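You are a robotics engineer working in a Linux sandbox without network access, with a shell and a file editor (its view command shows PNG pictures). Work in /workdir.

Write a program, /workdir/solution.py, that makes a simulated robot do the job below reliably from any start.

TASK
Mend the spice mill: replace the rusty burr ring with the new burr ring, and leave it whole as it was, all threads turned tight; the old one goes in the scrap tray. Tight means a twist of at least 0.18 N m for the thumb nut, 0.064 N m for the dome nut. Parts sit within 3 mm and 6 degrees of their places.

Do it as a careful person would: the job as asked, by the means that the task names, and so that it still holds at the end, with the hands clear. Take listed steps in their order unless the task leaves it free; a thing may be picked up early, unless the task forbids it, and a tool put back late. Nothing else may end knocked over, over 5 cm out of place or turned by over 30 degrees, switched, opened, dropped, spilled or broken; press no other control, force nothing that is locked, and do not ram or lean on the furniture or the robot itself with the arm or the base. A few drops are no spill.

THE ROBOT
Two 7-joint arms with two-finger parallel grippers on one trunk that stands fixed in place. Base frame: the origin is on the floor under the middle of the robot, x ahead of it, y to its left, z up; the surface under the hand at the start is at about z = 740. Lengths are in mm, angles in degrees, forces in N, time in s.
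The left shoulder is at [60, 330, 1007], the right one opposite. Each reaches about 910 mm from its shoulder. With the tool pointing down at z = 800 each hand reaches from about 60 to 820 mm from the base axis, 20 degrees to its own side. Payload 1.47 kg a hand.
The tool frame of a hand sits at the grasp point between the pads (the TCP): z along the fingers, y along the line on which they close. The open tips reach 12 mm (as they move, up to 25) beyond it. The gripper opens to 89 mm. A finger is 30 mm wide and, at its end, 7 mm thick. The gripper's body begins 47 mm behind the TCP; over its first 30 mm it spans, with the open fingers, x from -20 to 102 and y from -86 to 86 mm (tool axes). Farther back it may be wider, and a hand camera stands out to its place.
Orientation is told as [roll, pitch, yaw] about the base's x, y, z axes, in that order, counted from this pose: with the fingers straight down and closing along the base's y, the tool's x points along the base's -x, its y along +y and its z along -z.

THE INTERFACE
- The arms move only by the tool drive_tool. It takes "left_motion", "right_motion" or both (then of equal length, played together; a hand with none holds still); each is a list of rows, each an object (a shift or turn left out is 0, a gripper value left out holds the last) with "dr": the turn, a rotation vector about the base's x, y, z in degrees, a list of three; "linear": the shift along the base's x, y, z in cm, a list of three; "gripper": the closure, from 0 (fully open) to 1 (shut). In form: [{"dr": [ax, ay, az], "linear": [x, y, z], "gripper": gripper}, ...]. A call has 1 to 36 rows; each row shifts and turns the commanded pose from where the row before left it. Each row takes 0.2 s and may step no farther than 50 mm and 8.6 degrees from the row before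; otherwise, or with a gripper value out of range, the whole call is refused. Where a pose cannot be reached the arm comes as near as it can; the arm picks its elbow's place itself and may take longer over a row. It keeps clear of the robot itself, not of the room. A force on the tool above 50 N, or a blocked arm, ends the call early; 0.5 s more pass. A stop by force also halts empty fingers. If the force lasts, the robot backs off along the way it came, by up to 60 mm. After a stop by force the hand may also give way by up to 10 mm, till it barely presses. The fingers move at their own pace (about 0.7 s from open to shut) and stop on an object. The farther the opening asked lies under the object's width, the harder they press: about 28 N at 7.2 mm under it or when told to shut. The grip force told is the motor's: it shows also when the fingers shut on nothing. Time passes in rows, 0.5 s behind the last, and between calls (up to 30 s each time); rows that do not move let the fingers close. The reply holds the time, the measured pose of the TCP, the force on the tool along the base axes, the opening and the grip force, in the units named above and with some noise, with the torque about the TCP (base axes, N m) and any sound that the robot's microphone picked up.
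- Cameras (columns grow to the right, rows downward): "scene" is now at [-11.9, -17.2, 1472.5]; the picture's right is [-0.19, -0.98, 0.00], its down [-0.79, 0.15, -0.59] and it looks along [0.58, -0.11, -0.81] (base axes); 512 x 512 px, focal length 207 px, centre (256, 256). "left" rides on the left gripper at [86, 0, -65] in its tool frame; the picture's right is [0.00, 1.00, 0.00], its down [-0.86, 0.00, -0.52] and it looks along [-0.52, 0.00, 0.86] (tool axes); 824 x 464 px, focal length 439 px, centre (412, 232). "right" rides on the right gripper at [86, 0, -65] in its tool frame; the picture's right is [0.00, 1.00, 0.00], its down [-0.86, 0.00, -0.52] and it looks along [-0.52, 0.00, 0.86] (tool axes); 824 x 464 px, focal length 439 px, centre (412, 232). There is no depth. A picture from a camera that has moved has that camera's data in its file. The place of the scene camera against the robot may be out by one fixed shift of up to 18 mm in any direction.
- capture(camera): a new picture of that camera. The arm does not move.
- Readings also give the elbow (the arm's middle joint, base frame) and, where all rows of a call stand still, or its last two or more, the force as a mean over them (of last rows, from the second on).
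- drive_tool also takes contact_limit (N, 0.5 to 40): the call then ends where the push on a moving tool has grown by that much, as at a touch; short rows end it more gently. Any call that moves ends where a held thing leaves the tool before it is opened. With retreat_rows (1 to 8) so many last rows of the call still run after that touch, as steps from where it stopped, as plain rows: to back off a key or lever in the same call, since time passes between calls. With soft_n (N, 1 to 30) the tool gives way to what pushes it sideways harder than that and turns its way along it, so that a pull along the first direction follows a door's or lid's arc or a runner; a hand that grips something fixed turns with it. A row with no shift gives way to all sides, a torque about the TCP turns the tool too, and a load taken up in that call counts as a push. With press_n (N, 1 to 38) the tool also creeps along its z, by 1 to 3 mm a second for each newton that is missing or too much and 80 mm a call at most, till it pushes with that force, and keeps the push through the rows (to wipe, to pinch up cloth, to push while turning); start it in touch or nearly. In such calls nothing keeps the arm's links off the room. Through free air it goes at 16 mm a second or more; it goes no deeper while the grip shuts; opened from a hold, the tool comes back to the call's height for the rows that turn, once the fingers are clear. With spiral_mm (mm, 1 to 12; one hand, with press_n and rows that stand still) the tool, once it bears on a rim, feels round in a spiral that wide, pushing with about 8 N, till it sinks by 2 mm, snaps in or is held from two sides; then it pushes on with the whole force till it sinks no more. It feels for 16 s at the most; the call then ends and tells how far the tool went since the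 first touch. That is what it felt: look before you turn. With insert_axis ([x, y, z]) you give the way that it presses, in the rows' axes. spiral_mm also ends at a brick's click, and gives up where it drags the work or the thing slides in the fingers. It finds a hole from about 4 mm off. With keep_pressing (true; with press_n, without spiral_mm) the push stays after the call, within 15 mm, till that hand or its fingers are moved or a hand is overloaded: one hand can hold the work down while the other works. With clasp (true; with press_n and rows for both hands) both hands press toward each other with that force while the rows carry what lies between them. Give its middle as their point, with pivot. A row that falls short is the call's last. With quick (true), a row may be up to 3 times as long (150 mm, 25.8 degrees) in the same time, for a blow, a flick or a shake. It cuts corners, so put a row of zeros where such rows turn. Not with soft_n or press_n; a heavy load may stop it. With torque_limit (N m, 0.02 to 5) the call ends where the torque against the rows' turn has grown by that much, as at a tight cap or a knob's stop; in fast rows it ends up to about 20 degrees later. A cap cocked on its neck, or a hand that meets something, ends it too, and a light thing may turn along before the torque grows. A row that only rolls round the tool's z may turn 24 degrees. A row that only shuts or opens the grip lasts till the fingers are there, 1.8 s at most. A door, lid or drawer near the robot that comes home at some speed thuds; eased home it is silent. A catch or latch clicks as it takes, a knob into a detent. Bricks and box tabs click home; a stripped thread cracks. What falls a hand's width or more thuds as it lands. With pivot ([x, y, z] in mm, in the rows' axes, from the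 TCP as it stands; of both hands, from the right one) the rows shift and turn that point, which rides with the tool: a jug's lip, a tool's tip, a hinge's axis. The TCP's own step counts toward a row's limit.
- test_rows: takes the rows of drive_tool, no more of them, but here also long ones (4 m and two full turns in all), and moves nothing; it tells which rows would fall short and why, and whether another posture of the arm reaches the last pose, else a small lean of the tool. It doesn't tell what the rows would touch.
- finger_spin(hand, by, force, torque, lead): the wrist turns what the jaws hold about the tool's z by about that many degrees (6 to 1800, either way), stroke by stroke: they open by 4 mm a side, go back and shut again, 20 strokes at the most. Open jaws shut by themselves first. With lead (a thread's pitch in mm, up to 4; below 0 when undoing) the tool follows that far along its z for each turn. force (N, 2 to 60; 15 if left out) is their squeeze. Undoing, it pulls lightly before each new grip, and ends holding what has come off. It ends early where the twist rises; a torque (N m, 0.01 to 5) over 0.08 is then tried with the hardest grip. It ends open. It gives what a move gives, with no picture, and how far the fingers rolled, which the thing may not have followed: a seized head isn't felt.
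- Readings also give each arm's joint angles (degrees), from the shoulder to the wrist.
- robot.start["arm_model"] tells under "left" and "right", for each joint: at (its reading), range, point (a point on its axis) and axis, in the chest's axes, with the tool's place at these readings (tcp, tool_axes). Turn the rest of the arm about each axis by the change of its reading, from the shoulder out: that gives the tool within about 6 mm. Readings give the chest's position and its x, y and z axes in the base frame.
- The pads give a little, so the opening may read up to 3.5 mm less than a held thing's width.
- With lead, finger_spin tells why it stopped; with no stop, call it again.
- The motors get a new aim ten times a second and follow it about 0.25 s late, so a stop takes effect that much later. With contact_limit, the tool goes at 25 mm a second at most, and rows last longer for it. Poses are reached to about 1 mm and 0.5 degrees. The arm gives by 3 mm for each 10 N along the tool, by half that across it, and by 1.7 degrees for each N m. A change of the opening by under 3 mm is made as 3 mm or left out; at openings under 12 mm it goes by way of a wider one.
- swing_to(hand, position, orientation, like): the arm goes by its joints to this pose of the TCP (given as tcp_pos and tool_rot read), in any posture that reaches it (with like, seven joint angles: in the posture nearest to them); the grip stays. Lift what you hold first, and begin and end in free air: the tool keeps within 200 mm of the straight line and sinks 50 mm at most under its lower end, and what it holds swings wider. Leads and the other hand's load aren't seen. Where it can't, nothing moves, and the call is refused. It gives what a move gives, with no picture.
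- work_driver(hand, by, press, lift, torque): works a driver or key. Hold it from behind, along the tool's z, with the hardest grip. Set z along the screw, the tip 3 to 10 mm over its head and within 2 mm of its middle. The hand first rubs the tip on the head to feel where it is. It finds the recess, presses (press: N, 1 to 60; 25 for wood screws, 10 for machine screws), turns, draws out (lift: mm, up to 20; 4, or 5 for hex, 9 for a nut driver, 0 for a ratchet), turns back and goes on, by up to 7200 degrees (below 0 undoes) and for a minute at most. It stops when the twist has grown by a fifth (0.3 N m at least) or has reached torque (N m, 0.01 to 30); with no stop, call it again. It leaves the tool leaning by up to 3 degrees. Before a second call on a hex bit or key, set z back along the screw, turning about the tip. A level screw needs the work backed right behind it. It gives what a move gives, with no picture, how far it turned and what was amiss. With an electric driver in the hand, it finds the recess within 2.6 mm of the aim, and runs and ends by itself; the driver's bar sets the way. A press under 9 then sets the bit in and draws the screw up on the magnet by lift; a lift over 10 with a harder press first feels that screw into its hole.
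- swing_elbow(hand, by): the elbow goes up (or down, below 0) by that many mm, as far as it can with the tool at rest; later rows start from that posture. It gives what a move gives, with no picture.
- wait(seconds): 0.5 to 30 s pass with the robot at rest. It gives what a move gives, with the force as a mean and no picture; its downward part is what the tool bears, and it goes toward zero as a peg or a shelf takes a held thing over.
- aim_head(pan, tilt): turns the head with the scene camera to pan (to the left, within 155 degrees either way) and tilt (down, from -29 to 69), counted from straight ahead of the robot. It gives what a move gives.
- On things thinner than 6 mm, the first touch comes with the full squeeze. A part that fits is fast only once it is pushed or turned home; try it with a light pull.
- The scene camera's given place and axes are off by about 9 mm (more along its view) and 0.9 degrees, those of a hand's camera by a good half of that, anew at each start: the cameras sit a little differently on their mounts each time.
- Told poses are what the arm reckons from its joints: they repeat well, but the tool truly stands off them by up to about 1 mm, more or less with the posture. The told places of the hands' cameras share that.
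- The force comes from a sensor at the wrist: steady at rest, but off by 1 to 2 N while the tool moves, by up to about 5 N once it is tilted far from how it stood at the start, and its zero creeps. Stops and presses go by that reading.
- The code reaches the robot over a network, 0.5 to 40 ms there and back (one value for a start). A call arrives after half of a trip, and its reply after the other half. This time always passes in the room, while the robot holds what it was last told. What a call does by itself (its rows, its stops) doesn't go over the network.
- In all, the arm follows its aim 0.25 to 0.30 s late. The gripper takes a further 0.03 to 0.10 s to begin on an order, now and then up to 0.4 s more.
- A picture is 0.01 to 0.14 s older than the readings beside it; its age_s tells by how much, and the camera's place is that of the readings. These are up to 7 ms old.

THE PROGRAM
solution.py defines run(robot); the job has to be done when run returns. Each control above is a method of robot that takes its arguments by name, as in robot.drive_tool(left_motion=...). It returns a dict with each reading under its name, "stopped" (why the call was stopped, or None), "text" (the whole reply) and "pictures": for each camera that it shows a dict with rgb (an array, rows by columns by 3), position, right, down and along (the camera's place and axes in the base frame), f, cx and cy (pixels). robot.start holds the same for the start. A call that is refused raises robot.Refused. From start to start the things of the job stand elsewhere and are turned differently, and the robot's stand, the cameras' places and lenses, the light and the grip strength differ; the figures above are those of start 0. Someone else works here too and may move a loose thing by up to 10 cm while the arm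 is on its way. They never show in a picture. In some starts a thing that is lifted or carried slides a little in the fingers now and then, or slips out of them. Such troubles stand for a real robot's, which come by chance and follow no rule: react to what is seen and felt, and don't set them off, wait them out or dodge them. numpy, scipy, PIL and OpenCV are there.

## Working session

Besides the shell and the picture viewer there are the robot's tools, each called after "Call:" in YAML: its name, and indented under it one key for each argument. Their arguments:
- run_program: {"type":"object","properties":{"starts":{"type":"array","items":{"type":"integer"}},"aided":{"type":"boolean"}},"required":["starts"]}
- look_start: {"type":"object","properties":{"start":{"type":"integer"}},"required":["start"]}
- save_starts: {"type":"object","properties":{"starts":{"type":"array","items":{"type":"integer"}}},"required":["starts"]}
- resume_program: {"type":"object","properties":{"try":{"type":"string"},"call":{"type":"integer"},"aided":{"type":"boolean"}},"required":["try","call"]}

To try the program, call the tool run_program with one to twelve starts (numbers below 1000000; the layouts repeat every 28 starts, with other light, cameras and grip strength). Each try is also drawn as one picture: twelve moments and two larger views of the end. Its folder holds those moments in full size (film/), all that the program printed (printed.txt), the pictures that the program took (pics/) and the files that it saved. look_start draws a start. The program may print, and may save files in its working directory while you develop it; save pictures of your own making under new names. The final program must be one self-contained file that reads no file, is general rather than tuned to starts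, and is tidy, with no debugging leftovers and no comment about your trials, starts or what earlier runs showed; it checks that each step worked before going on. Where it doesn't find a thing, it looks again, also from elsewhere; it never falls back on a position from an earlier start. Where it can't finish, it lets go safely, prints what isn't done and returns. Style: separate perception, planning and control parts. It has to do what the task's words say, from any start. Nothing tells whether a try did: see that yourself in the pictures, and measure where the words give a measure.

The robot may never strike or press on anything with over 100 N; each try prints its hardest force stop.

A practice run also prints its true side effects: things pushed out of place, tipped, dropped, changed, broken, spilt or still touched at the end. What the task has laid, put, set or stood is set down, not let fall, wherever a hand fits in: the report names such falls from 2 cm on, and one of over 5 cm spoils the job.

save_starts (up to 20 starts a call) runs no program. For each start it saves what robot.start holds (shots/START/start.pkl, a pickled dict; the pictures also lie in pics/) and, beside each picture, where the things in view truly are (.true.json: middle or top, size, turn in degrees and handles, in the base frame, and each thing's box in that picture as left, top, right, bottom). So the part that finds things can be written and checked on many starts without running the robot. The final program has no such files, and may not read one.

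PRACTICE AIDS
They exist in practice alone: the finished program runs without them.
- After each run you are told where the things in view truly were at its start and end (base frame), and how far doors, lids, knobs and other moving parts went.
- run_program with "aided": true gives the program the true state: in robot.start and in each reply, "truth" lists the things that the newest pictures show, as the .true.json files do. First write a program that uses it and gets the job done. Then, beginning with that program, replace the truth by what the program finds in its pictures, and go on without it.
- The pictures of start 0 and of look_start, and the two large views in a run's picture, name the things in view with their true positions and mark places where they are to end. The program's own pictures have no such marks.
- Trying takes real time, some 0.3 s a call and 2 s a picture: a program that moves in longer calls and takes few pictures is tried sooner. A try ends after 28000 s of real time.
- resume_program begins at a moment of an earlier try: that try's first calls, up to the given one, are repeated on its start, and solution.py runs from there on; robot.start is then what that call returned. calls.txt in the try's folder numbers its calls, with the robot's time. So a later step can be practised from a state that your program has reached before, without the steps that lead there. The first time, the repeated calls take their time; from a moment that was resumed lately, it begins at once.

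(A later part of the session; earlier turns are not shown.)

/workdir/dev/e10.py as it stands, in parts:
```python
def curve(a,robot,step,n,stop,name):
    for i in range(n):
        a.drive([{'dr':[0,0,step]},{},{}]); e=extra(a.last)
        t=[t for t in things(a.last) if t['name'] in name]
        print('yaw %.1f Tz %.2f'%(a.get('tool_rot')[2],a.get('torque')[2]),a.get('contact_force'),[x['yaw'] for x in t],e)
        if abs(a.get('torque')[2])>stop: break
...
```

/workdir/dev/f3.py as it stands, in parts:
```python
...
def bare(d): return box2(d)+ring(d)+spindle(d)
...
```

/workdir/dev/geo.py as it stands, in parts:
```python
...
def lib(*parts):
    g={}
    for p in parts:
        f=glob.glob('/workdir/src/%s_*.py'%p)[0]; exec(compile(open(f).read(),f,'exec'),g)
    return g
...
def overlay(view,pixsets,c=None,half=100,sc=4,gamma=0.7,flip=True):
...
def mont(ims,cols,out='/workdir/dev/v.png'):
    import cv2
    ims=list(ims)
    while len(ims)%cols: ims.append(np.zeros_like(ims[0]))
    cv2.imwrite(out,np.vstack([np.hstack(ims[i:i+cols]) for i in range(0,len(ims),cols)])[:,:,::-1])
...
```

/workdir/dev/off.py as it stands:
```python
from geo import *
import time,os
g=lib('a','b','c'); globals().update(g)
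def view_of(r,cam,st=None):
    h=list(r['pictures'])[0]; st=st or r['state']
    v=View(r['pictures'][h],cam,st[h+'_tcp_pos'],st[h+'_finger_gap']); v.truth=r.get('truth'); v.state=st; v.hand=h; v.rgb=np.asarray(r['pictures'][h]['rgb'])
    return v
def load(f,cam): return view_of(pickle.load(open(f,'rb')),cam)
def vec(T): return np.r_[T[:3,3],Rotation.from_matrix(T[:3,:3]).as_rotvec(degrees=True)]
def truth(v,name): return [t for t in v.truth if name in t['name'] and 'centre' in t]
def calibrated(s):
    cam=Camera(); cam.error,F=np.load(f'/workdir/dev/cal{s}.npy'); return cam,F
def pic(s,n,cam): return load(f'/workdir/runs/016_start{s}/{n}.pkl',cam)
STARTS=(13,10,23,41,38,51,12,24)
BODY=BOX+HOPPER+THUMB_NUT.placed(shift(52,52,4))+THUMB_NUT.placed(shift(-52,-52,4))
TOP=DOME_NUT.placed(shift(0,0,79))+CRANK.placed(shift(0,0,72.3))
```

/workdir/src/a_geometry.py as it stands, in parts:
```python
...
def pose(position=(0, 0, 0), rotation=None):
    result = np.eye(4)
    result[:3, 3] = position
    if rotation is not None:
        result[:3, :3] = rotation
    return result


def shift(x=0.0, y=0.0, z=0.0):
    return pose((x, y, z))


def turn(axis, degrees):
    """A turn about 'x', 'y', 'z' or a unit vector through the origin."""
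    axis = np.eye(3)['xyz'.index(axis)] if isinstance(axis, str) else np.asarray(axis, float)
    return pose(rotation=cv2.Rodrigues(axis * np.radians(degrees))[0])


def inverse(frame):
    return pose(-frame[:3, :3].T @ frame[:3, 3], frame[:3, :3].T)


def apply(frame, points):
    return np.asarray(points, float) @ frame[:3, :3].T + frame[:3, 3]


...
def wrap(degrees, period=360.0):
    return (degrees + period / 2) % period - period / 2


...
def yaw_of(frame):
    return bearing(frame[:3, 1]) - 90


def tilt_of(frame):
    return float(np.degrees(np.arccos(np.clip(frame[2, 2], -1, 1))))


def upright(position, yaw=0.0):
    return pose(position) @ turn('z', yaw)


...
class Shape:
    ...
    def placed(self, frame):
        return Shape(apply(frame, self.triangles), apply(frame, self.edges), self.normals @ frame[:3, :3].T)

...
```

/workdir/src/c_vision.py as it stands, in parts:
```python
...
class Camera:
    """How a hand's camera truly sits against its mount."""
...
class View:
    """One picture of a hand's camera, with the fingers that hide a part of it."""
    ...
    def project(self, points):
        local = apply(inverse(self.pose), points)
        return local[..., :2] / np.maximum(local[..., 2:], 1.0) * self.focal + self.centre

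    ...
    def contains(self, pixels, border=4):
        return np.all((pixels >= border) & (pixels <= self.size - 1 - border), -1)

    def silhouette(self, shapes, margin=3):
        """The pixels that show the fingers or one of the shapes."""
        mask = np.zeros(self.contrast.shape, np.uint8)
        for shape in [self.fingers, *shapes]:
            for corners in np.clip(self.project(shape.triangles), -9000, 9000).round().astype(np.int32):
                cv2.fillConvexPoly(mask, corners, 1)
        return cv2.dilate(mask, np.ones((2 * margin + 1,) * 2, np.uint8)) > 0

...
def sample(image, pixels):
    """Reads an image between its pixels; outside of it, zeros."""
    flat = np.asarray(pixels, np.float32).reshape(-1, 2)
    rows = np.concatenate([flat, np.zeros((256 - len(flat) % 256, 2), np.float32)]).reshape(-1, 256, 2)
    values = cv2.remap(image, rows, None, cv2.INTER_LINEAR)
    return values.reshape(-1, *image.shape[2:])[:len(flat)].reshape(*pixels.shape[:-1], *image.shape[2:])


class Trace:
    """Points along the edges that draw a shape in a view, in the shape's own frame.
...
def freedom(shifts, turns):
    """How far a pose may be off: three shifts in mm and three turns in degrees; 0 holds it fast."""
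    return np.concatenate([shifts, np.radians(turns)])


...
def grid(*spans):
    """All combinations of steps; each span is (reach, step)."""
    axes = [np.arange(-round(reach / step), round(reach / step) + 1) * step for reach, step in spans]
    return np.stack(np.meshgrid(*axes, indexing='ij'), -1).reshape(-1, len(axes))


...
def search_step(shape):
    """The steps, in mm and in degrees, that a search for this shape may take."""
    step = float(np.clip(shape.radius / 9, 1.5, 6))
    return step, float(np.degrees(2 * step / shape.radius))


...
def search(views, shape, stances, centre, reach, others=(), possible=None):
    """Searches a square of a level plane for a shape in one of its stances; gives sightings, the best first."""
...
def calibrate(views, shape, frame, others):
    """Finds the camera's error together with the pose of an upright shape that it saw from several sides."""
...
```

View /workdir/dev/v2.png

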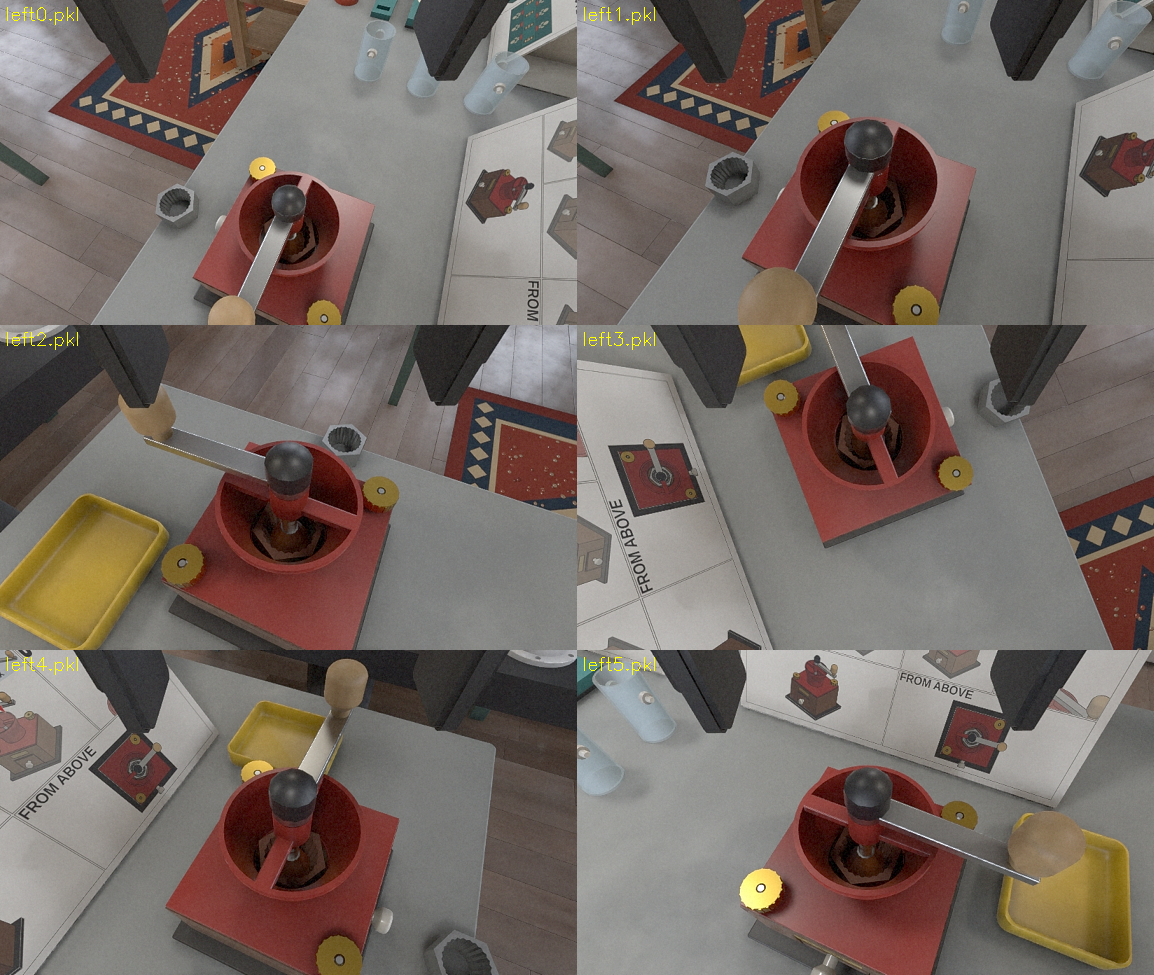

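View /workdir/start0/pics/000_left.png

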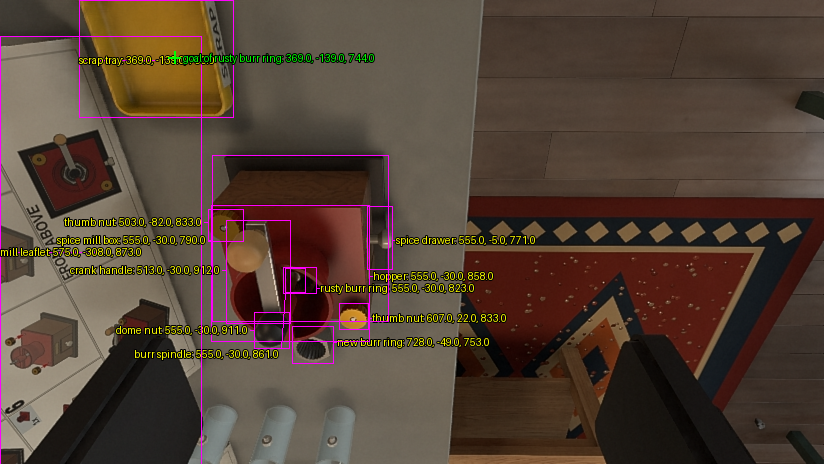

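```bash
cd /workdir; tail -32 runs/017_start24/solution.py; grep -n -i -E "swing|elbow|joints|J " runs/017_start24/log.txt | cut -c1-220 | head -30; python - <<'EOF'
import pickle,numpy as np
np.set_printoptions(suppress=True,precision=1,linewidth=200)
for h in ('left','right'):
    P=np.array([np.r_[(s:=pickle.load(open(f'/workdir/shots/{i}/start.pkl','rb')))[h+'_tcp_pos'],s[h+'_tool_rot'],s[h+'_joint angles']] for i in range(28)])
    print(h,P.min(0),P.max(0))
print(s['arm_model']['left'])
EOF
```

```text
    J(a,'drifted'); rig.call('swing_elbow',hand='left',by=300); J(a,'elbow up'); 
    a.aim=a.pose
    for y in (45,135,225,300,150): a.move(at(m+[0,0,985],az+y))
    J(a,'drifted')
    q=a.get('joint angles'); like=[-az,20,0,q[3],0,q[5],-30]
    rig.call('swing_to',hand='left',position=a.get('tcp_pos').tolist(),orientation=a.get('tool_rot').tolist(),like=like); J(a,'swung')
    a.aim=a.pose
    rig.call('swing_elbow',hand='left',by=-60); J(a,'elbow down'); rig.call('swing_elbow',hand='left',by=300); J(a,'elbow up'); 
    J(b,'b'); rig.call('swing_elbow',hand='right',by=300); J(b,'elbow up'); b.aim=b.pose
    k=at(m+[-80,0,917],20,-60,(0,0,13))
    b.move(k@shift(0,0,-70),gap=50); J(b,'pre'); rig.call('swing_elbow',hand='right',by=300); J(b,'elbow up'); b.aim=b.pose
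    b.move(k,step=10,contact_limit=5); b.grip(18)
    a.move(at(m+[0,0,975],az+45),gap=34); a.snap('pre'); a.move(at(m+[0,0,928],az+45),step=10)
    def state(t):
        T=[]
        for j in range(3): a.drive([{},{}]); T.append(float(a.get('torque')[2]))
        o={t['name'][:4]:t for t in rig.readings['truth'] if 'centre' in t}
        log('S',t,'%.0f'%yaw_of(a.pose),'T %.3f %.2f'%(np.mean(T),np.ptp(T)),'Fb',b.get('mean force'),'sp',o['burr']['yaw'],'cr',o['cran']['yaw'],o['cran']['tilt'],'rel',wrap(o['dome']['yaw']-o['burr']['yaw']))
        return np.mean(T)
    state('free'); a.grip(12); state('gripped')
    for i in range(14): a.drive(a.roll(4)); state('loosen')
    a.drive(a.roll(120)); state('loose'); a.drive(a.roll(-110)); state('back')
    for i in range(40):
        a.drive(a.roll(-3))
        if state('tighten')>0.17: break
    for i in range(25): a.drive(a.roll(4)); state('loosen')
    b.by(4); state('raised')
    for i in range(45):
        a.drive(a.roll(-3))
        if state('tighten')>0.17: break
    r=rig.call('wait',seconds=2); log(r['text']); r=rig.call('wait',seconds=2); log(r['left_torque']); r=rig.call('wait',seconds=2); log(r['left_torque'])
    a.grip(35); a.by(50); b.grip(50); b.move(b.aim@shift(0,0,-70)); rig.tr('crank','spindle','dome')
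13:elbow up t 25.5 [555.5 120.4 986.2] [ -0.1   0.1 157.3] [ 54.7  14.9 -35.8  98.3   9.1  69.7  -6.1] [ 152.   252.8 1279.2]
21:elbow down t 45.8 [554.7 119.8 985.5] [  0.1  -0.1 126.8] [-38.9  41.5  84.3  95.7 -41.6  82.1  -2.6] [ 246.9  413.9 1223. ]
23:elbow up t 47.3 [555.  120.1 985.5] [ -0.1  -0.1 126.8] [-13.8  16.1  42.   98.2 -11.5  70.1 -22.3] [ 183.9  324.  1277.9]
26:elbow up t 48.4 [ 329.5 -329.7 1099.7] [0.  0.  0.1] [  26.9  -42.5  -16.6  129.   -11.1   92.3 -166.1] [ -77.1 -415.9 1257. ]
30:elbow up t 53.4 [407.4  95.5 957.6] [ -0.3 -60.   20.3] [ -38.1   -4.9   94.7  133.  -100.1   28.6  -53.8] [  68.9 -271.2 1298.9]
149:left_elbow: [210.1, 351.1, 1263.0]
158:right_elbow: [48.0, -168.0, 1257.1]
left [ 308.8   79.5 1074.7   -0.1   -0.1   -0.1  -71.5  -55.2  -45.2   97.7  -37.5   80.3 -153.3] [ 448.9  340.  1168.4    0.2    0.1    0.1   85.   -12.9   50.3  123.2   23.7  109.3  155.9]
right [ 329.8 -222.1 1069.4   -0.2   -0.2   -0.2   20.2  -40.3  -55.6   86.1  -32.4   80.3 -148.7] [ 489.7    2.9 1177.3    0.1    0.1    0.3   95.7    4.2   11.   119.7    0.6  100.  -134.2]
{'at': [55.14, -19.97, -16.99, 107.08, -5.78, 92.12, -141.02], 'range': [[-175.0, 175.0], [-116.0, 118.0], [-175.0, 175.0], [-3.0, 181.0], [-175.0, 175.0], [-95.0, 178.0], [-175.0, 175.0]], 'point': [[60.0, 330.0, 0.0], [60.0, 330.0, 0.0], [2.8, 412.1, 275.4], [42.4, 382.1, 292.5], [311.4, 174.9, 382.0], [311.4, 174.9, 382.0], [370.5, 127.3, 284.9]], 'axis': [[0.0, 0.0, -1.0], [0.8206, 0.5716, 0.0], [0.1952, -0.2802, -0.9399], [0.6278, 0.772, -0.0998], [-0.7776, 0.6277, -0.0361], [0.6281, 0.7781, 0.001], [0.0001, -0.0014, 1.0]], 'slides': [False, False, False, False, False, False, False], 'tcp': [370.5, 127.5, 135.1], 'tool_axes': [[-1.0, -0.0012, 0.0001], [-0.0012, 1.0, 0.0014], [-0.0001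, 0.0014, -1.0]]}
```

```bash
cd /workdir; df -h . | tail -1; cat > dev/t2.py <<'EOF'
from off import *
import json
res=[]
for i in range(28):
    s=pickle.load(open(f'/workdir/shots/{i}/start.pkl','rb'))
    tj=json.load(open(glob.glob(f'/workdir/shots/{i}/pics/*scene.true.json')[0]))
    tj=tj['things'] if isinstance(tj,dict) else tj
    c=[t for t in tj if t['name']=='hopper'][0]['centre']; n=[t for t in tj if t['name'].startswith('new')]
    out=[]
    for h in ('left','right'):
        v=View(s['pictures'][h],Camera(),s[h+'_tcp_pos'],s[h+'_finger_gap']); t=time.time()
        px=v.project(np.array([c[0],c[1],822.]))
        if not v.contains(px,60): continue
        r=search([v],BODY,[turn('z',y) for y in range(0,180,9)],np.array([600,70,822.]),200)
        out.append(f"{h[0]} px {px.round()} err {(r[0].pose[:2,3]-c[:2]).round()} yaw {wrap(yaw_of(r[0].pose),180):.0f} sup {[round(x.support,2) for x in r]} {time.time()-t:.1f}s")
    print(i,n[0]['tilt'] if n else '-',*out,sep=' | ')
EOF
cd dev; python t2.py 2>&1 | cut -c1-230
```

```text
/dev/vda        252G  2.5G   79G   4% /
0 | 0 | l px [300. 271.] err [-9. -0.] yaw 0 sup [0.54, 0.53, 0.45, 0.41] 1.5s | r px [630. 238.] err [ 9. -1.] yaw 0 sup [0.48, 0.44, 0.34, 0.3] 1.2s
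1 | 0 | l px [287. 283.] err [-3.  5.] yaw -1 sup [0.5, 0.48, 0.47, 0.43] 1.6s | r px [563. 290.] err [13.  7.] yaw -1 sup [0.61, 0.56, 0.37, 0.34] 1.5s
2 | 0 | l px [306. 263.] err [3. 0.] yaw -0 sup [0.49, 0.45, 0.41, 0.34] 1.7s | r px [647. 192.] err [-3. -0.] yaw -0 sup [0.47, 0.46, 0.45, 0.44] 1.6s
3 | 0 | l px [283. 344.] err [-3. -1.] yaw 0 sup [0.51, 0.51, 0.47, 0.47] 1.7s | r px [531. 278.] err [5. 0.] yaw -1 sup [0.64, 0.63, 0.57, 0.45] 1.6s
4 | 0 | l px [284. 372.] err [-12.   0.] yaw -0 sup [0.48, 0.44, 0.37, 0.26] 1.7s | r px [551. 348.] err [ -2. -14.] yaw -0 sup [0.55, 0.54, 0.5, 0.49] 1.5s
5 | 0 | l px [353. 333.] err [10.  5.] yaw 0 sup [0.57, 0.5, 0.3, 0.28] 1.6s | r px [616. 269.] err [-5.  5.] yaw -1 sup [0.53, 0.49, 0.38, 0.32] 1.7s
6 | 0 | l px [248. 293.] err [-4. -6.] yaw -1 sup [0.59, 0.53, 0.39, 0.38] 1.7s | r px [527. 276.] err [10.  5.] yaw 0 sup [0.62, 0.54, 0.42, 0.37] 1.7s
7 | 0 | l px [257. 316.] err [ 9. -5.] yaw -0 sup [0.6, 0.54, 0.37, 0.27] 1.8s | r px [563. 317.] err [0. 6.] yaw 1 sup [0.63, 0.56, 0.25, 0.22] 1.5s
8 | 0 | l px [323. 358.] err [-3. -3.] yaw -0 sup [0.53, 0.52, 0.49, 0.47] 1.6s | r px [652. 355.] err [9. 1.] yaw 0 sup [0.6, 0.57, 0.42, 0.4] 1.6s
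9 | 0 | l px [195. 265.] err [-0.  5.] yaw -0 sup [0.59, 0.55, 0.42, 0.38] 1.6s | r px [640. 257.] err [2. 7.] yaw -0 sup [0.54, 0.48, 0.37, 0.32] 1.4s
10 | 0 | l px [380. 311.] err [-8.  3.] yaw -0 sup [0.49, 0.47, 0.3, 0.26] 1.6s | r px [642. 244.] err [6. 4.] yaw 0 sup [0.7, 0.62, 0.27, 0.24] 1.6s
11 | 0 | l px [305. 311.] err [-2.  0.] yaw -0 sup [0.57, 0.56, 0.5, 0.37] 1.7s | r px [514. 370.] err [-13.   1.] yaw 0 sup [0.5, 0.47, 0.46, 0.45] 1.6s
12 | 0 | l px [312. 331.] err [-12.   0.] yaw -0 sup [0.5, 0.5, 0.46, 0.46] 1.7s | r px [637. 240.] err [ 1. -6.] yaw -1 sup [0.59, 0.54, 0.35, 0.33] 1.6s
13 | 0 | l px [293. 272.] err [3. 4.] yaw 1 sup [0.58, 0.58, 0.52, 0.52] 1.7s | r px [544. 247.] err [-0. -4.] yaw 0 sup [0.54, 0.53, 0.48, 0.31] 1.6s
14 | 0 | l px [308. 303.] err [ 7. -3.] yaw -0 sup [0.63, 0.57, 0.51, 0.44] 1.7s | r px [569. 323.] err [1. 2.] yaw 1 sup [0.64, 0.64, 0.58, 0.58] 1.6s
15 | 0 | l px [238. 208.] err [-9.  1.] yaw 90 sup [0.51, 0.44, 0.28, 0.27] 1.4s | r px [583. 207.] err [2. 3.] yaw 0 sup [0.56, 0.5, 0.21, 0.2] 1.7s
16 | 0 | l px [380. 383.] err [-5. -8.] yaw -0 sup [0.7, 0.62, 0.38, 0.33] 1.6s | r px [619. 397.] err [-5. -1.] yaw -0 sup [0.49, 0.42, 0.32, 0.3] 1.6s
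17 | 0 | l px [268. 315.] err [ 7. -1.] yaw 1 sup [0.62, 0.61, 0.56, 0.56] 1.5s | r px [607. 285.] err [-10.  -1.] yaw -0 sup [0.58, 0.57, 0.53, 0.52] 1.5s
18 | 0 | l px [342. 359.] err [-3. -3.] yaw -0 sup [0.56, 0.55, 0.55, 0.53] 1.6s | r px [591. 339.] err [-13.  -4.] yaw 0 sup [0.47, 0.46, 0.36, 0.33] 1.6s
19 | 0 | l px [297. 338.] err [4. 3.] yaw -0 sup [0.53, 0.51, 0.41, 0.37] 1.6s | r px [560. 335.] err [-6. -4.] yaw -0 sup [0.49, 0.49, 0.47, 0.44] 1.3s
20 | 0 | l px [289. 268.] err [-0. -1.] yaw 0 sup [0.57, 0.56, 0.53, 0.53] 1.6s | r px [590. 270.] err [-7. -3.] yaw 1 sup [0.48, 0.48, 0.46, 0.4] 1.5s
21 | 0 | l px [262. 271.] err [3. 4.] yaw -0 sup [0.61, 0.56, 0.42, 0.4] 1.5s | r px [582. 242.] err [-12.  -2.] yaw -0 sup [0.53, 0.53, 0.48, 0.36] 1.6s
22 | 0 | l px [296. 242.] err [-3. -0.] yaw 0 sup [0.64, 0.62, 0.37, 0.37] 1.6s | r px [590. 230.] err [3. 3.] yaw 1 sup [0.58, 0.5, 0.27, 0.23] 1.5s
23 | 0 | l px [190. 251.] err [7. 1.] yaw -0 sup [0.58, 0.58, 0.54, 0.54] 1.4s | r px [607. 283.] err [1. 3.] yaw -0 sup [0.55, 0.55, 0.55, 0.49] 1.6s
24 | 0 | l px [348. 279.] err [6. 8.] yaw -0 sup [0.59, 0.53, 0.38, 0.34] 1.5s | r px [650. 289.] err [8. 8.] yaw -0 sup [0.59, 0.57, 0.32, 0.3] 1.5s
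25 | 0 | l px [250. 273.] err [-4. -8.] yaw -0 sup [0.63, 0.63, 0.56, 0.56] 1.4s | r px [642. 259.] err [ 1. -4.] yaw 0 sup [0.58, 0.51, 0.43, 0.36] 1.7s
26 | 0 | l px [331. 340.] err [-10.  -2.] yaw -0 sup [0.45, 0.44, 0.42, 0.42] 1.8s | r px [618. 367.] err [-12.  -4.] yaw 1 sup [0.46, 0.4, 0.39, 0.34] 1.3s
27 | 0 | l px [310. 262.] err [-6. -2.] yaw -0 sup [0.57, 0.57, 0.56, 0.56] 1.5s | r px [583. 280.] err [ 2. -2.] yaw 0 sup [0.64, 0.64, 0.56, 0.56] 1.4s
```

```bash
cd /workdir; cat > src/d_scene.py <<'EOF'


# ======================================================================================
# Perception: what is known of the scene
# ======================================================================================

class TableMap:
    """Where the table is bare. Any picture that shows an edge or a foreign colour on a cell rules it out."""

    CELL = 4.0
    REACH = 440.0

    def __init__(self, centre):
        self.centre = np.array(centre, float)
        count = 2 * round(self.REACH / self.CELL) + 1
        self.cells = (self.centre + grid(*[(self.REACH, self.CELL)] * 2, (0, 1))).reshape(count, count, 3)
        self.plain = np.zeros((count, count), bool)
        self.marked = np.zeros((count, count), bool)
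        self.bare = np.zeros((count, count), bool)

    @property
    def height(self):
        return self.centre[2]

    def index(self, points):
        cells = np.round((np.asarray(points)[..., :2] - self.cells[0, 0, :2]) / self.CELL).astype(int)
        return tuple(np.moveaxis(np.clip(cells, 0, len(self.cells) - 1), -1, 0))

    def add(self, view, shapes):
        pixels = view.project(self.cells)
        rays = view.eye - self.cells
        seen = view.contains(pixels, 8) & (np.linalg.norm(rays, axis=2) < 2.2 * rays[..., 2])
        seen &= sample(view.silhouette(shapes, 9).astype(np.float32), pixels) == 0
        near = np.linalg.norm(self.cells - self.centre, axis=2) < 150
        tones = cv2.GaussianBlur(view.tones, (0, 0), 1.2)
        steps = np.linalg.norm(np.dstack([cv2.Sobel(tones, -1, *order) / 4 for order in ((1, 0), (0, 1))]), axis=2)
        rough = sample(cv2.dilate(steps / view.contrast, np.ones((5, 5), np.uint8)), pixels) > 1.0
        colours = sample(tones, pixels)[..., 1:]
        usual = seen & near & ~rough
        if usual.sum() > 200:
            rough |= np.linalg.norm(colours - np.median(colours[usual], 0), axis=2) > 0.1
            self.plain |= seen & ~rough
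            self.marked |= seen & rough
        patches, _ = ndimage.label(ndimage.binary_opening(self.plain & ~self.marked, np.ones((3, 3))))
        self.bare = np.isin(patches, patches[near]) & (patches > 0)
EOF
cat > dev/t3.py <<'EOF'
from off import *
g=lib('a','b','c','d'); globals().update(g)
ims=[]
for s in STARTS:
    cam,F=calibrated(s); vs=[pic(s,f'cal{i}',cam) for i in range(5)]
    T=TableMap(apply(F,[0,0,-82]))
    for v in vs: T.add(v,[(BODY+TOP).placed(F)])
    im=np.zeros(T.bare.shape+(3,),np.uint8); im[T.plain]=(90,90,90); im[T.marked]=(160,40,40); im[T.marked&T.plain]=(200,120,40); im[T.bare]=(80,220,80)
    ims.append(cv2.resize(im[::-1,::-1],None,fx=1.4,fy=1.4,interpolation=cv2.INTER_NEAREST))
mont(ims,4)
EOF
cd dev; python t3.py
```

```text
(no output)
```

View /workdir/dev/v.png

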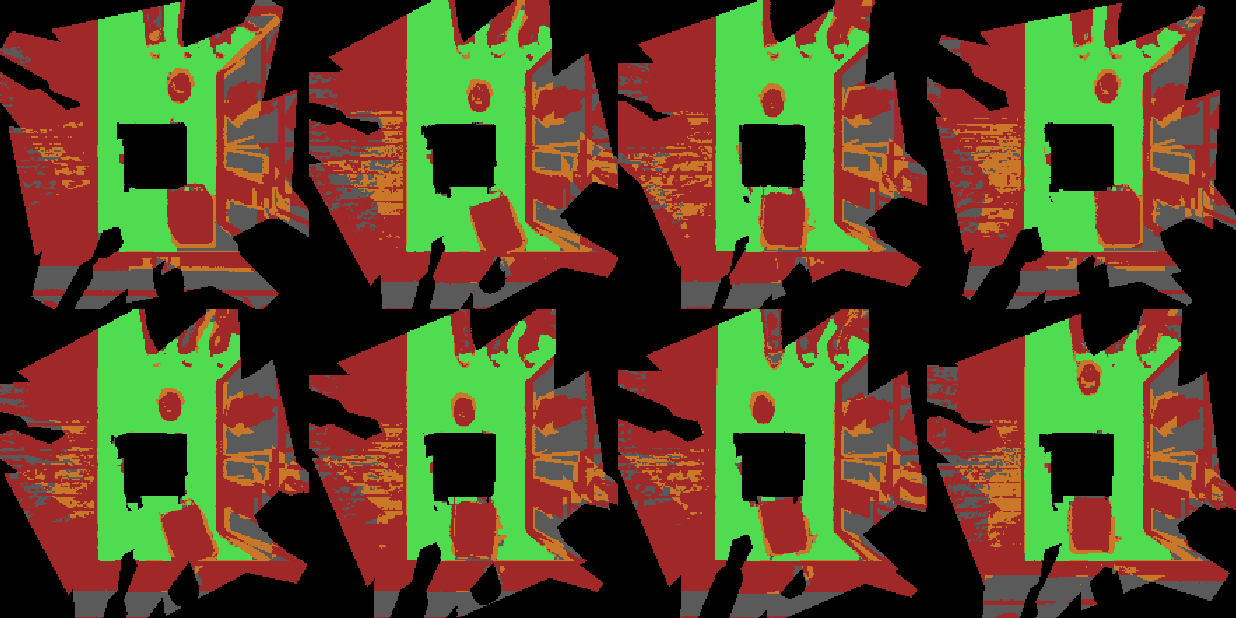

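```bash
cd /workdir/dev; cat > t4.py <<'EOF'
from off import *
g=lib('a','b','c','d'); globals().update(g)
sets=[]
for s in STARTS:
    cam,F=calibrated(s); sets.append((s,F,[pic(s,f'cal{i}',cam) for i in range(5)]))
for s in (1,4,16,17,22,26):
    cam=Camera(); vs=[load(f'/workdir/runs/014_start{s}/left{i}.pkl',cam) for i in (1,2,3,4,5)]
    c=truth(vs[0],'hopper')[0]['centre']; G=shift(c[0],c[1],822); r=calibrate(vs,BODY,G,[TOP.placed(G)]); sets.append((s,r.pose,vs))
for s,F,vs in sets:
    T=TableMap(apply(F,[0,0,-82])); oth=[(BODY+TOP).placed(F)]
    for v in vs: T.add(v,oth)
    away=ndimage.distance_transform_edt(~T.bare)*T.CELL
    def possible(p): a=away[T.index(p)]; return (a>0)&(a<80)&(np.abs(p-F[:3,3])[:,:2].max(1)>95)
    for name,sh,per in (('new',RING,60),('scrap',TRAY,180)):
        tr=[t for v in vs for t in truth(v,name)][0]; t=time.time()
        st=search_step(sh)[1]; n=int(np.ceil(per/st))
        r=search(vs,sh,[turn('z',y*per/n) for y in range(n)],T.centre,300,oth,possible)
        far=[x for x in r if np.linalg.norm(x.pose[:2,3]-tr['centre'][:2])>15]
        print(s,name,(r[0].pose[:2,3]-tr['centre'][:2]).round(1),'yaw %.1f'%wrap(yaw_of(r[0].pose)-tr['yaw'],per),'sup %.2f'%r[0].support,r[0].points,'false %.2f'%(far[0].support if far else 0),far[0].points if far else '','%.1fs'%(time.time()-t),end=' | ')
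    print()
EOF
python t4.py
```

```text
13 new [ 0.7 -0.6] yaw 0.6 sup 0.70 648 false 0.42 86 2.7s | 13 scrap [-0.3 -0.6] yaw -0.0 sup 0.67 1314 false 0.46 1254 3.1s | 
10 new [-0.  -0.1] yaw -0.0 sup 0.69 651 false 0.37 651 2.9s | 10 scrap [-1.4  1. ] yaw 1.9 sup 0.53 1153 false 0.37 760 3.2s | 
23 new [0.2 0.5] yaw 0.2 sup 0.74 844 false 0.33 675 2.9s | 23 scrap [0.1 0.6] yaw 0.1 sup 0.62 1331 false 0.36 1091 3.3s | 
41 new [-1.8 -0.4] yaw -0.4 sup 0.66 674 false 0.40 134 2.7s | 41 scrap [-2.2  0.4] yaw -0.2 sup 0.65 1234 false 0.45 1201 3.5s | 
38 new [ 0.6 -0. ] yaw -0.3 sup 0.55 687 false 0.29 649 3.0s | 38 scrap [2.3 1.2] yaw 0.5 sup 0.53 1170 false 0.34 961 3.4s | 
51 new [ 0.5 -0. ] yaw 0.9 sup 0.72 834 false 0.31 575 2.8s | 51 scrap [0.7 1. ] yaw 1.9 sup 0.48 1229 false 0.34 983 3.7s | 
12 new [0.3 0.7] yaw -1.2 sup 0.66 949 false 0.34 445 3.1s | 12 scrap [1.  4.1] yaw -0.5 sup 0.54 1165 false 0.49 1005 3.4s | 
24 new [0.4 1. ] yaw 0.2 sup 0.70 655 false 0.36 614 2.9s | 24 scrap [-0.8  0.6] yaw 0.4 sup 0.58 1185 false 0.41 1013 3.6s | 
1 new [ 1.5 -1.2] yaw -1.5 sup 0.68 522 false 0.35 597 2.9s | 1 scrap [1.4 0.7] yaw -4.1 sup 0.48 1125 false 0.37 1005 3.5s | 
4 new [ 0.  -0.1] yaw 1.1 sup 0.61 602 false 0.30 263 3.0s | 4 scrap [ 0.9 -1.7] yaw 0.4 sup 0.53 1058 false 0.28 278 3.9s | 
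16 new [ 0.3 -1.9] yaw 0.1 sup 0.79 812 false 0.40 92 3.2s | 16 scrap [1.  0.4] yaw -0.2 sup 0.52 863 false 0.39 934 3.6s | 
17 new [0.5 0.6] yaw -0.6 sup 0.76 758 false 0.37 650 3.1s | 17 scrap [2.4 0.8] yaw -0.1 sup 0.51 1068 false 0.39 1035 3.7s | 
22 new [ 0.4 -0.3] yaw -0.3 sup 0.67 551 false 0.38 649 3.0s | 22 scrap [-0.1  3.8] yaw -0.3 sup 0.53 1099 false 0.35 914 3.8s | 
26 new [-0.8 -0.5] yaw 0.2 sup 0.66 791 false 0.35 491 3.4s | 26 scrap [-2.3  0.9] yaw -0.5 sup 0.49 1054 false 0.37 1022 3.7s | 
```

```bash
cd /workdir/dev; cat > t5.py <<'EOF'
from off import *
rng=np.random.default_rng(0)
def tpose(t,h): return upright([*t['centre'][:2],t['centre'][2]-h/2],t['yaw'])
JAW=freedom((4,0.7,4),(0.7,6,0.7))
for n,name,sh,per,local in (('dome_off','dome',DOME_NUT,0,None),('dome_over','dome',DOME_NUT,0,None),('thumb_off0','thumb',THUMB_NUT,0,None),('thumb0_over','thumb',THUMB_NUT,0,None),('new_top','new',RING,60,None),('new_over','new',RING,60,None),('hop_top','hopper',HOPPER,180,None),('crank_over','crank',CRANK,360,None)):
    print(n)
    for s in STARTS:
        try: cam,F=calibrated(s); v=pic(s,n,cam)
        except FileNotFoundError: continue
        ts=truth(v,name)
        if not ts: continue
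        t=min(ts,key=lambda t:np.linalg.norm(np.array(t['centre'])-v.tool[:3,3]))
        if np.linalg.norm(np.array(t['centre'])-v.tool[:3,3])>60: continue
        P=tpose(t,t['size'][2])
        if name=='crank': P=upright(P[:3,3],t['yaw']+180)@shift(40.5,0,0.)
        out=[]
        for k in range(6):
            G=v.tool@shift(*(rng.uniform(-3,3,3)*[1,0,1]))@inverse(v.tool)@P
            r=fit([v],sh,G,JAW,[],v.tool,(14,10,7,5,3,2,2))
            out.append(np.r_[(inverse(v.tool)@r.pose)[:3,3]-(inverse(v.tool)@P)[:3,3],tilt_of(r.pose),r.support])
        out=np.array(out); print('  ',s,'best',out[out[:,4].argmax()],'spread',np.ptp(out,axis=0),r.points,'tilt',t['tilt'])
EOF
python t5.py
```

```text
dome_off
   13 best [-2.99 -0.44  2.51  2.39  0.72] spread [8.32 0.4  6.64 4.47 0.38] 84 tilt 1
   10 best [-2.68 -0.19  1.62  2.15  0.71] spread [6.31 0.13 3.96 1.77 0.32] 90 tilt 0
   23 best [ 1.12  0.74 -2.83  1.58  0.68] spread [3.94 0.85 6.69 1.85 0.07] 94 tilt 0
   41 best [-1.36 -0.3   2.24  0.21  0.67] spread [0.31 0.04 0.75 2.6  0.01] 94 tilt 1
   38 best [-1.43  0.78  1.8   0.68  0.66] spread [4.44 0.34 4.47 0.89 0.14] 103 tilt 0
   51 best [-2.39 -0.08  3.1   1.89  0.71] spread [4.02 0.39 3.34 2.62 0.23] 88 tilt 0
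   12 best [-3.36  1.19  2.06  1.23  0.65] spread [5.54 1.04 0.42 1.98 0.29] 83 tilt 1
   24 best [-2.62  0.7   2.44  2.57  0.7 ] spread [4.61 1.18 3.66 2.88 0.22] 83 tilt 0
dome_over
   13 best [-3.04 -0.2   1.65  2.71  0.71] spread [7.66 0.2  2.07 2.16 0.36] 82 tilt 0
   10 best [-1.43  0.44  1.7   1.46  0.7 ] spread [0.23 0.02 0.21 1.97 0.04] 88 tilt 0
   24 best [-2.12  0.25  3.41  1.86  0.72] spread [1.83 0.07 2.54 1.77 0.15] 83 tilt 0
thumb_off0
   13 best [ 0.26  0.16 -0.18  0.7   0.83] spread [2.64 0.28 1.65 7.31 0.47] 153 tilt 0
   10 best [-0.08  0.1   0.08  0.59  0.83] spread [3.37 0.43 0.47 0.41 0.5 ] 158 tilt 0
   23 best [ 0.76 -0.65 -0.41  0.84  0.83] spread [4.74 0.76 3.37 8.61 0.46] 149 tilt 0
   41 best [-1.38  0.46  0.27  0.65  0.86] spread [4.68 0.92 4.73 5.98 0.57] 204 tilt 0
   38 best [ 1.06  0.11 -0.07  0.67  0.8 ] spread [6.51 0.28 4.89 6.77 0.38] 157 tilt 0
   51 best [-0.49  0.53  0.77  0.8   0.84] spread [3.83 0.16 3.1  4.89 0.4 ] 164 tilt 0
   12 best [ 0.09 -1.47 -1.28  0.81  0.83] spread [0.48 0.02 0.42 0.39 0.02] 156 tilt 0
   24 best [ 0.43 -0.17  0.12  0.57  0.84] spread [0.17 0.02 0.14 0.11 0.  ] 162 tilt 0
thumb0_over
   10 best [ 0.41 -0.03  3.43  0.74  0.54] spread [ 2.84  0.53  3.69 10.81  0.18] 170 tilt 180
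   41 best [-0.25  0.19 -3.21  1.04  0.87] spread [ 9.26  0.21 10.48  6.16  0.56] 191 tilt 0
   38 best [1.07 0.03 0.28 0.77 0.8 ] spread [2.95 0.37 3.49 1.35 0.54] 155 tilt 0
   24 best [-0.69  0.4   0.92  0.38  0.85] spread [4.52 0.56 3.67 7.94 0.42] 150 tilt 0
new_top
   13 best [-0.28  0.85 -0.49  0.56  0.67] spread [2.86 0.24 3.47 6.74 0.29] 417 tilt 0
   10 best [ 0.19 -0.57 -0.21  0.4   0.62] spread [0.02 0.   0.01 0.01 0.  ] 420 tilt 0
   41 best [ 0.85 -0.47 -2.83  0.14  0.64] spread [3.46 0.02 3.91 6.82 0.24] 399 tilt 0
   38 best [-0.39 -0.17  0.02  0.39  0.64] spread [2.44 0.88 2.83 0.85 0.3 ] 407 tilt 0
   24 best [-0.59  0.21  0.21  0.21  0.6 ] spread [0.02 0.01 0.02 0.02 0.  ] 395 tilt 0
new_over
   13 best [ 0.81 -0.61 -0.5   0.5   0.64] spread [4.32 1.03 7.37 7.91 0.26] 415 tilt 0
   10 best [ 1.58  0.24 -1.31  0.83  0.62] spread [4.64 0.48 6.84 6.56 0.18] 427 tilt 3
   41 best [ 1.47 -1.15 -3.99  5.74  0.62] spread [4.02 0.31 3.82 3.23 0.18] 390 tilt 9
   38 best [ 1.49 -0.32 -0.6   0.84  0.65] spread [4.35 1.09 3.04 4.5  0.3 ] 408 tilt 0
   24 best [-0.52 -0.17  0.06  0.22  0.61] spread [2.42 0.12 0.6  2.75 0.06] 396 tilt 0
hop_top
   13 best [-0.67  0.77  0.11  0.27  0.64] spread [0.32 0.05 0.41 2.02 0.23] 335 tilt 0
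   10 best [-0.23 -0.21 -0.16  0.36  0.66] spread [0.02 0.01 0.01 0.02 0.01] 326 tilt 0
   41 best [-0.04  0.25 -3.2   0.37  0.68] spread [0.56 0.8  5.44 0.55 0.31] 323 tilt 0
   38 best [0.26 0.06 0.46 0.69 0.56] spread [0.29 0.24 0.62 0.97 0.19] 337 tilt 1
   24 best [-0.39 -0.32  0.27  0.4   0.63] spread [0.31 0.14 0.17 1.71 0.19] 323 tilt 0
crank_over
   38 best [ 0.76  0.58 -0.43  1.36  0.49] spread [3.7  0.74 6.76 3.86 0.1 ] 256 tilt 4
   24 best [ 0.73 -0.16 -0.68  0.44  0.74] spread [ 0.89  0.17 10.65  3.82  0.31] 215 tilt 1
```

```bash
cd /workdir/dev; cat > t6.py <<'EOF'
from off import *
def tpose(t,h): return upright([*t['centre'][:2],t['centre'][2]-h/2],t['yaw'])
ims=[]
for s in (13,24):
    cam,F=calibrated(s); v=pic(s,'dome_off',cam); t=truth(v,'dome')[0]; P=tpose(t,20)
    tr=Trace(v,DOME_NUT,P,[]); ims.append(overlay(v,[tr.pixels(P)[0]],v.project(apply(P,[0,0,10])),80,2.5))
    v=pic(s,'cal2',cam); t=truth(v,'dome')[0]; P=tpose(t,20)
    tr=Trace(v,DOME_NUT,P,[]); ims.append(overlay(v,[tr.pixels(P)[0]],v.project(apply(P,[0,0,10])),50,4))
    v=pic(s,'cal1',cam); P=tpose(truth(v,'scrap')[0],26)
    tr=Trace(v,TRAY,P,[]); ims.append(overlay(v,[tr.pixels(P)[0]],v.project(apply(P,[0,0,10])),125,1.6))
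mont(ims,3)
EOF
python t6.py
```

```text
(no output)
```

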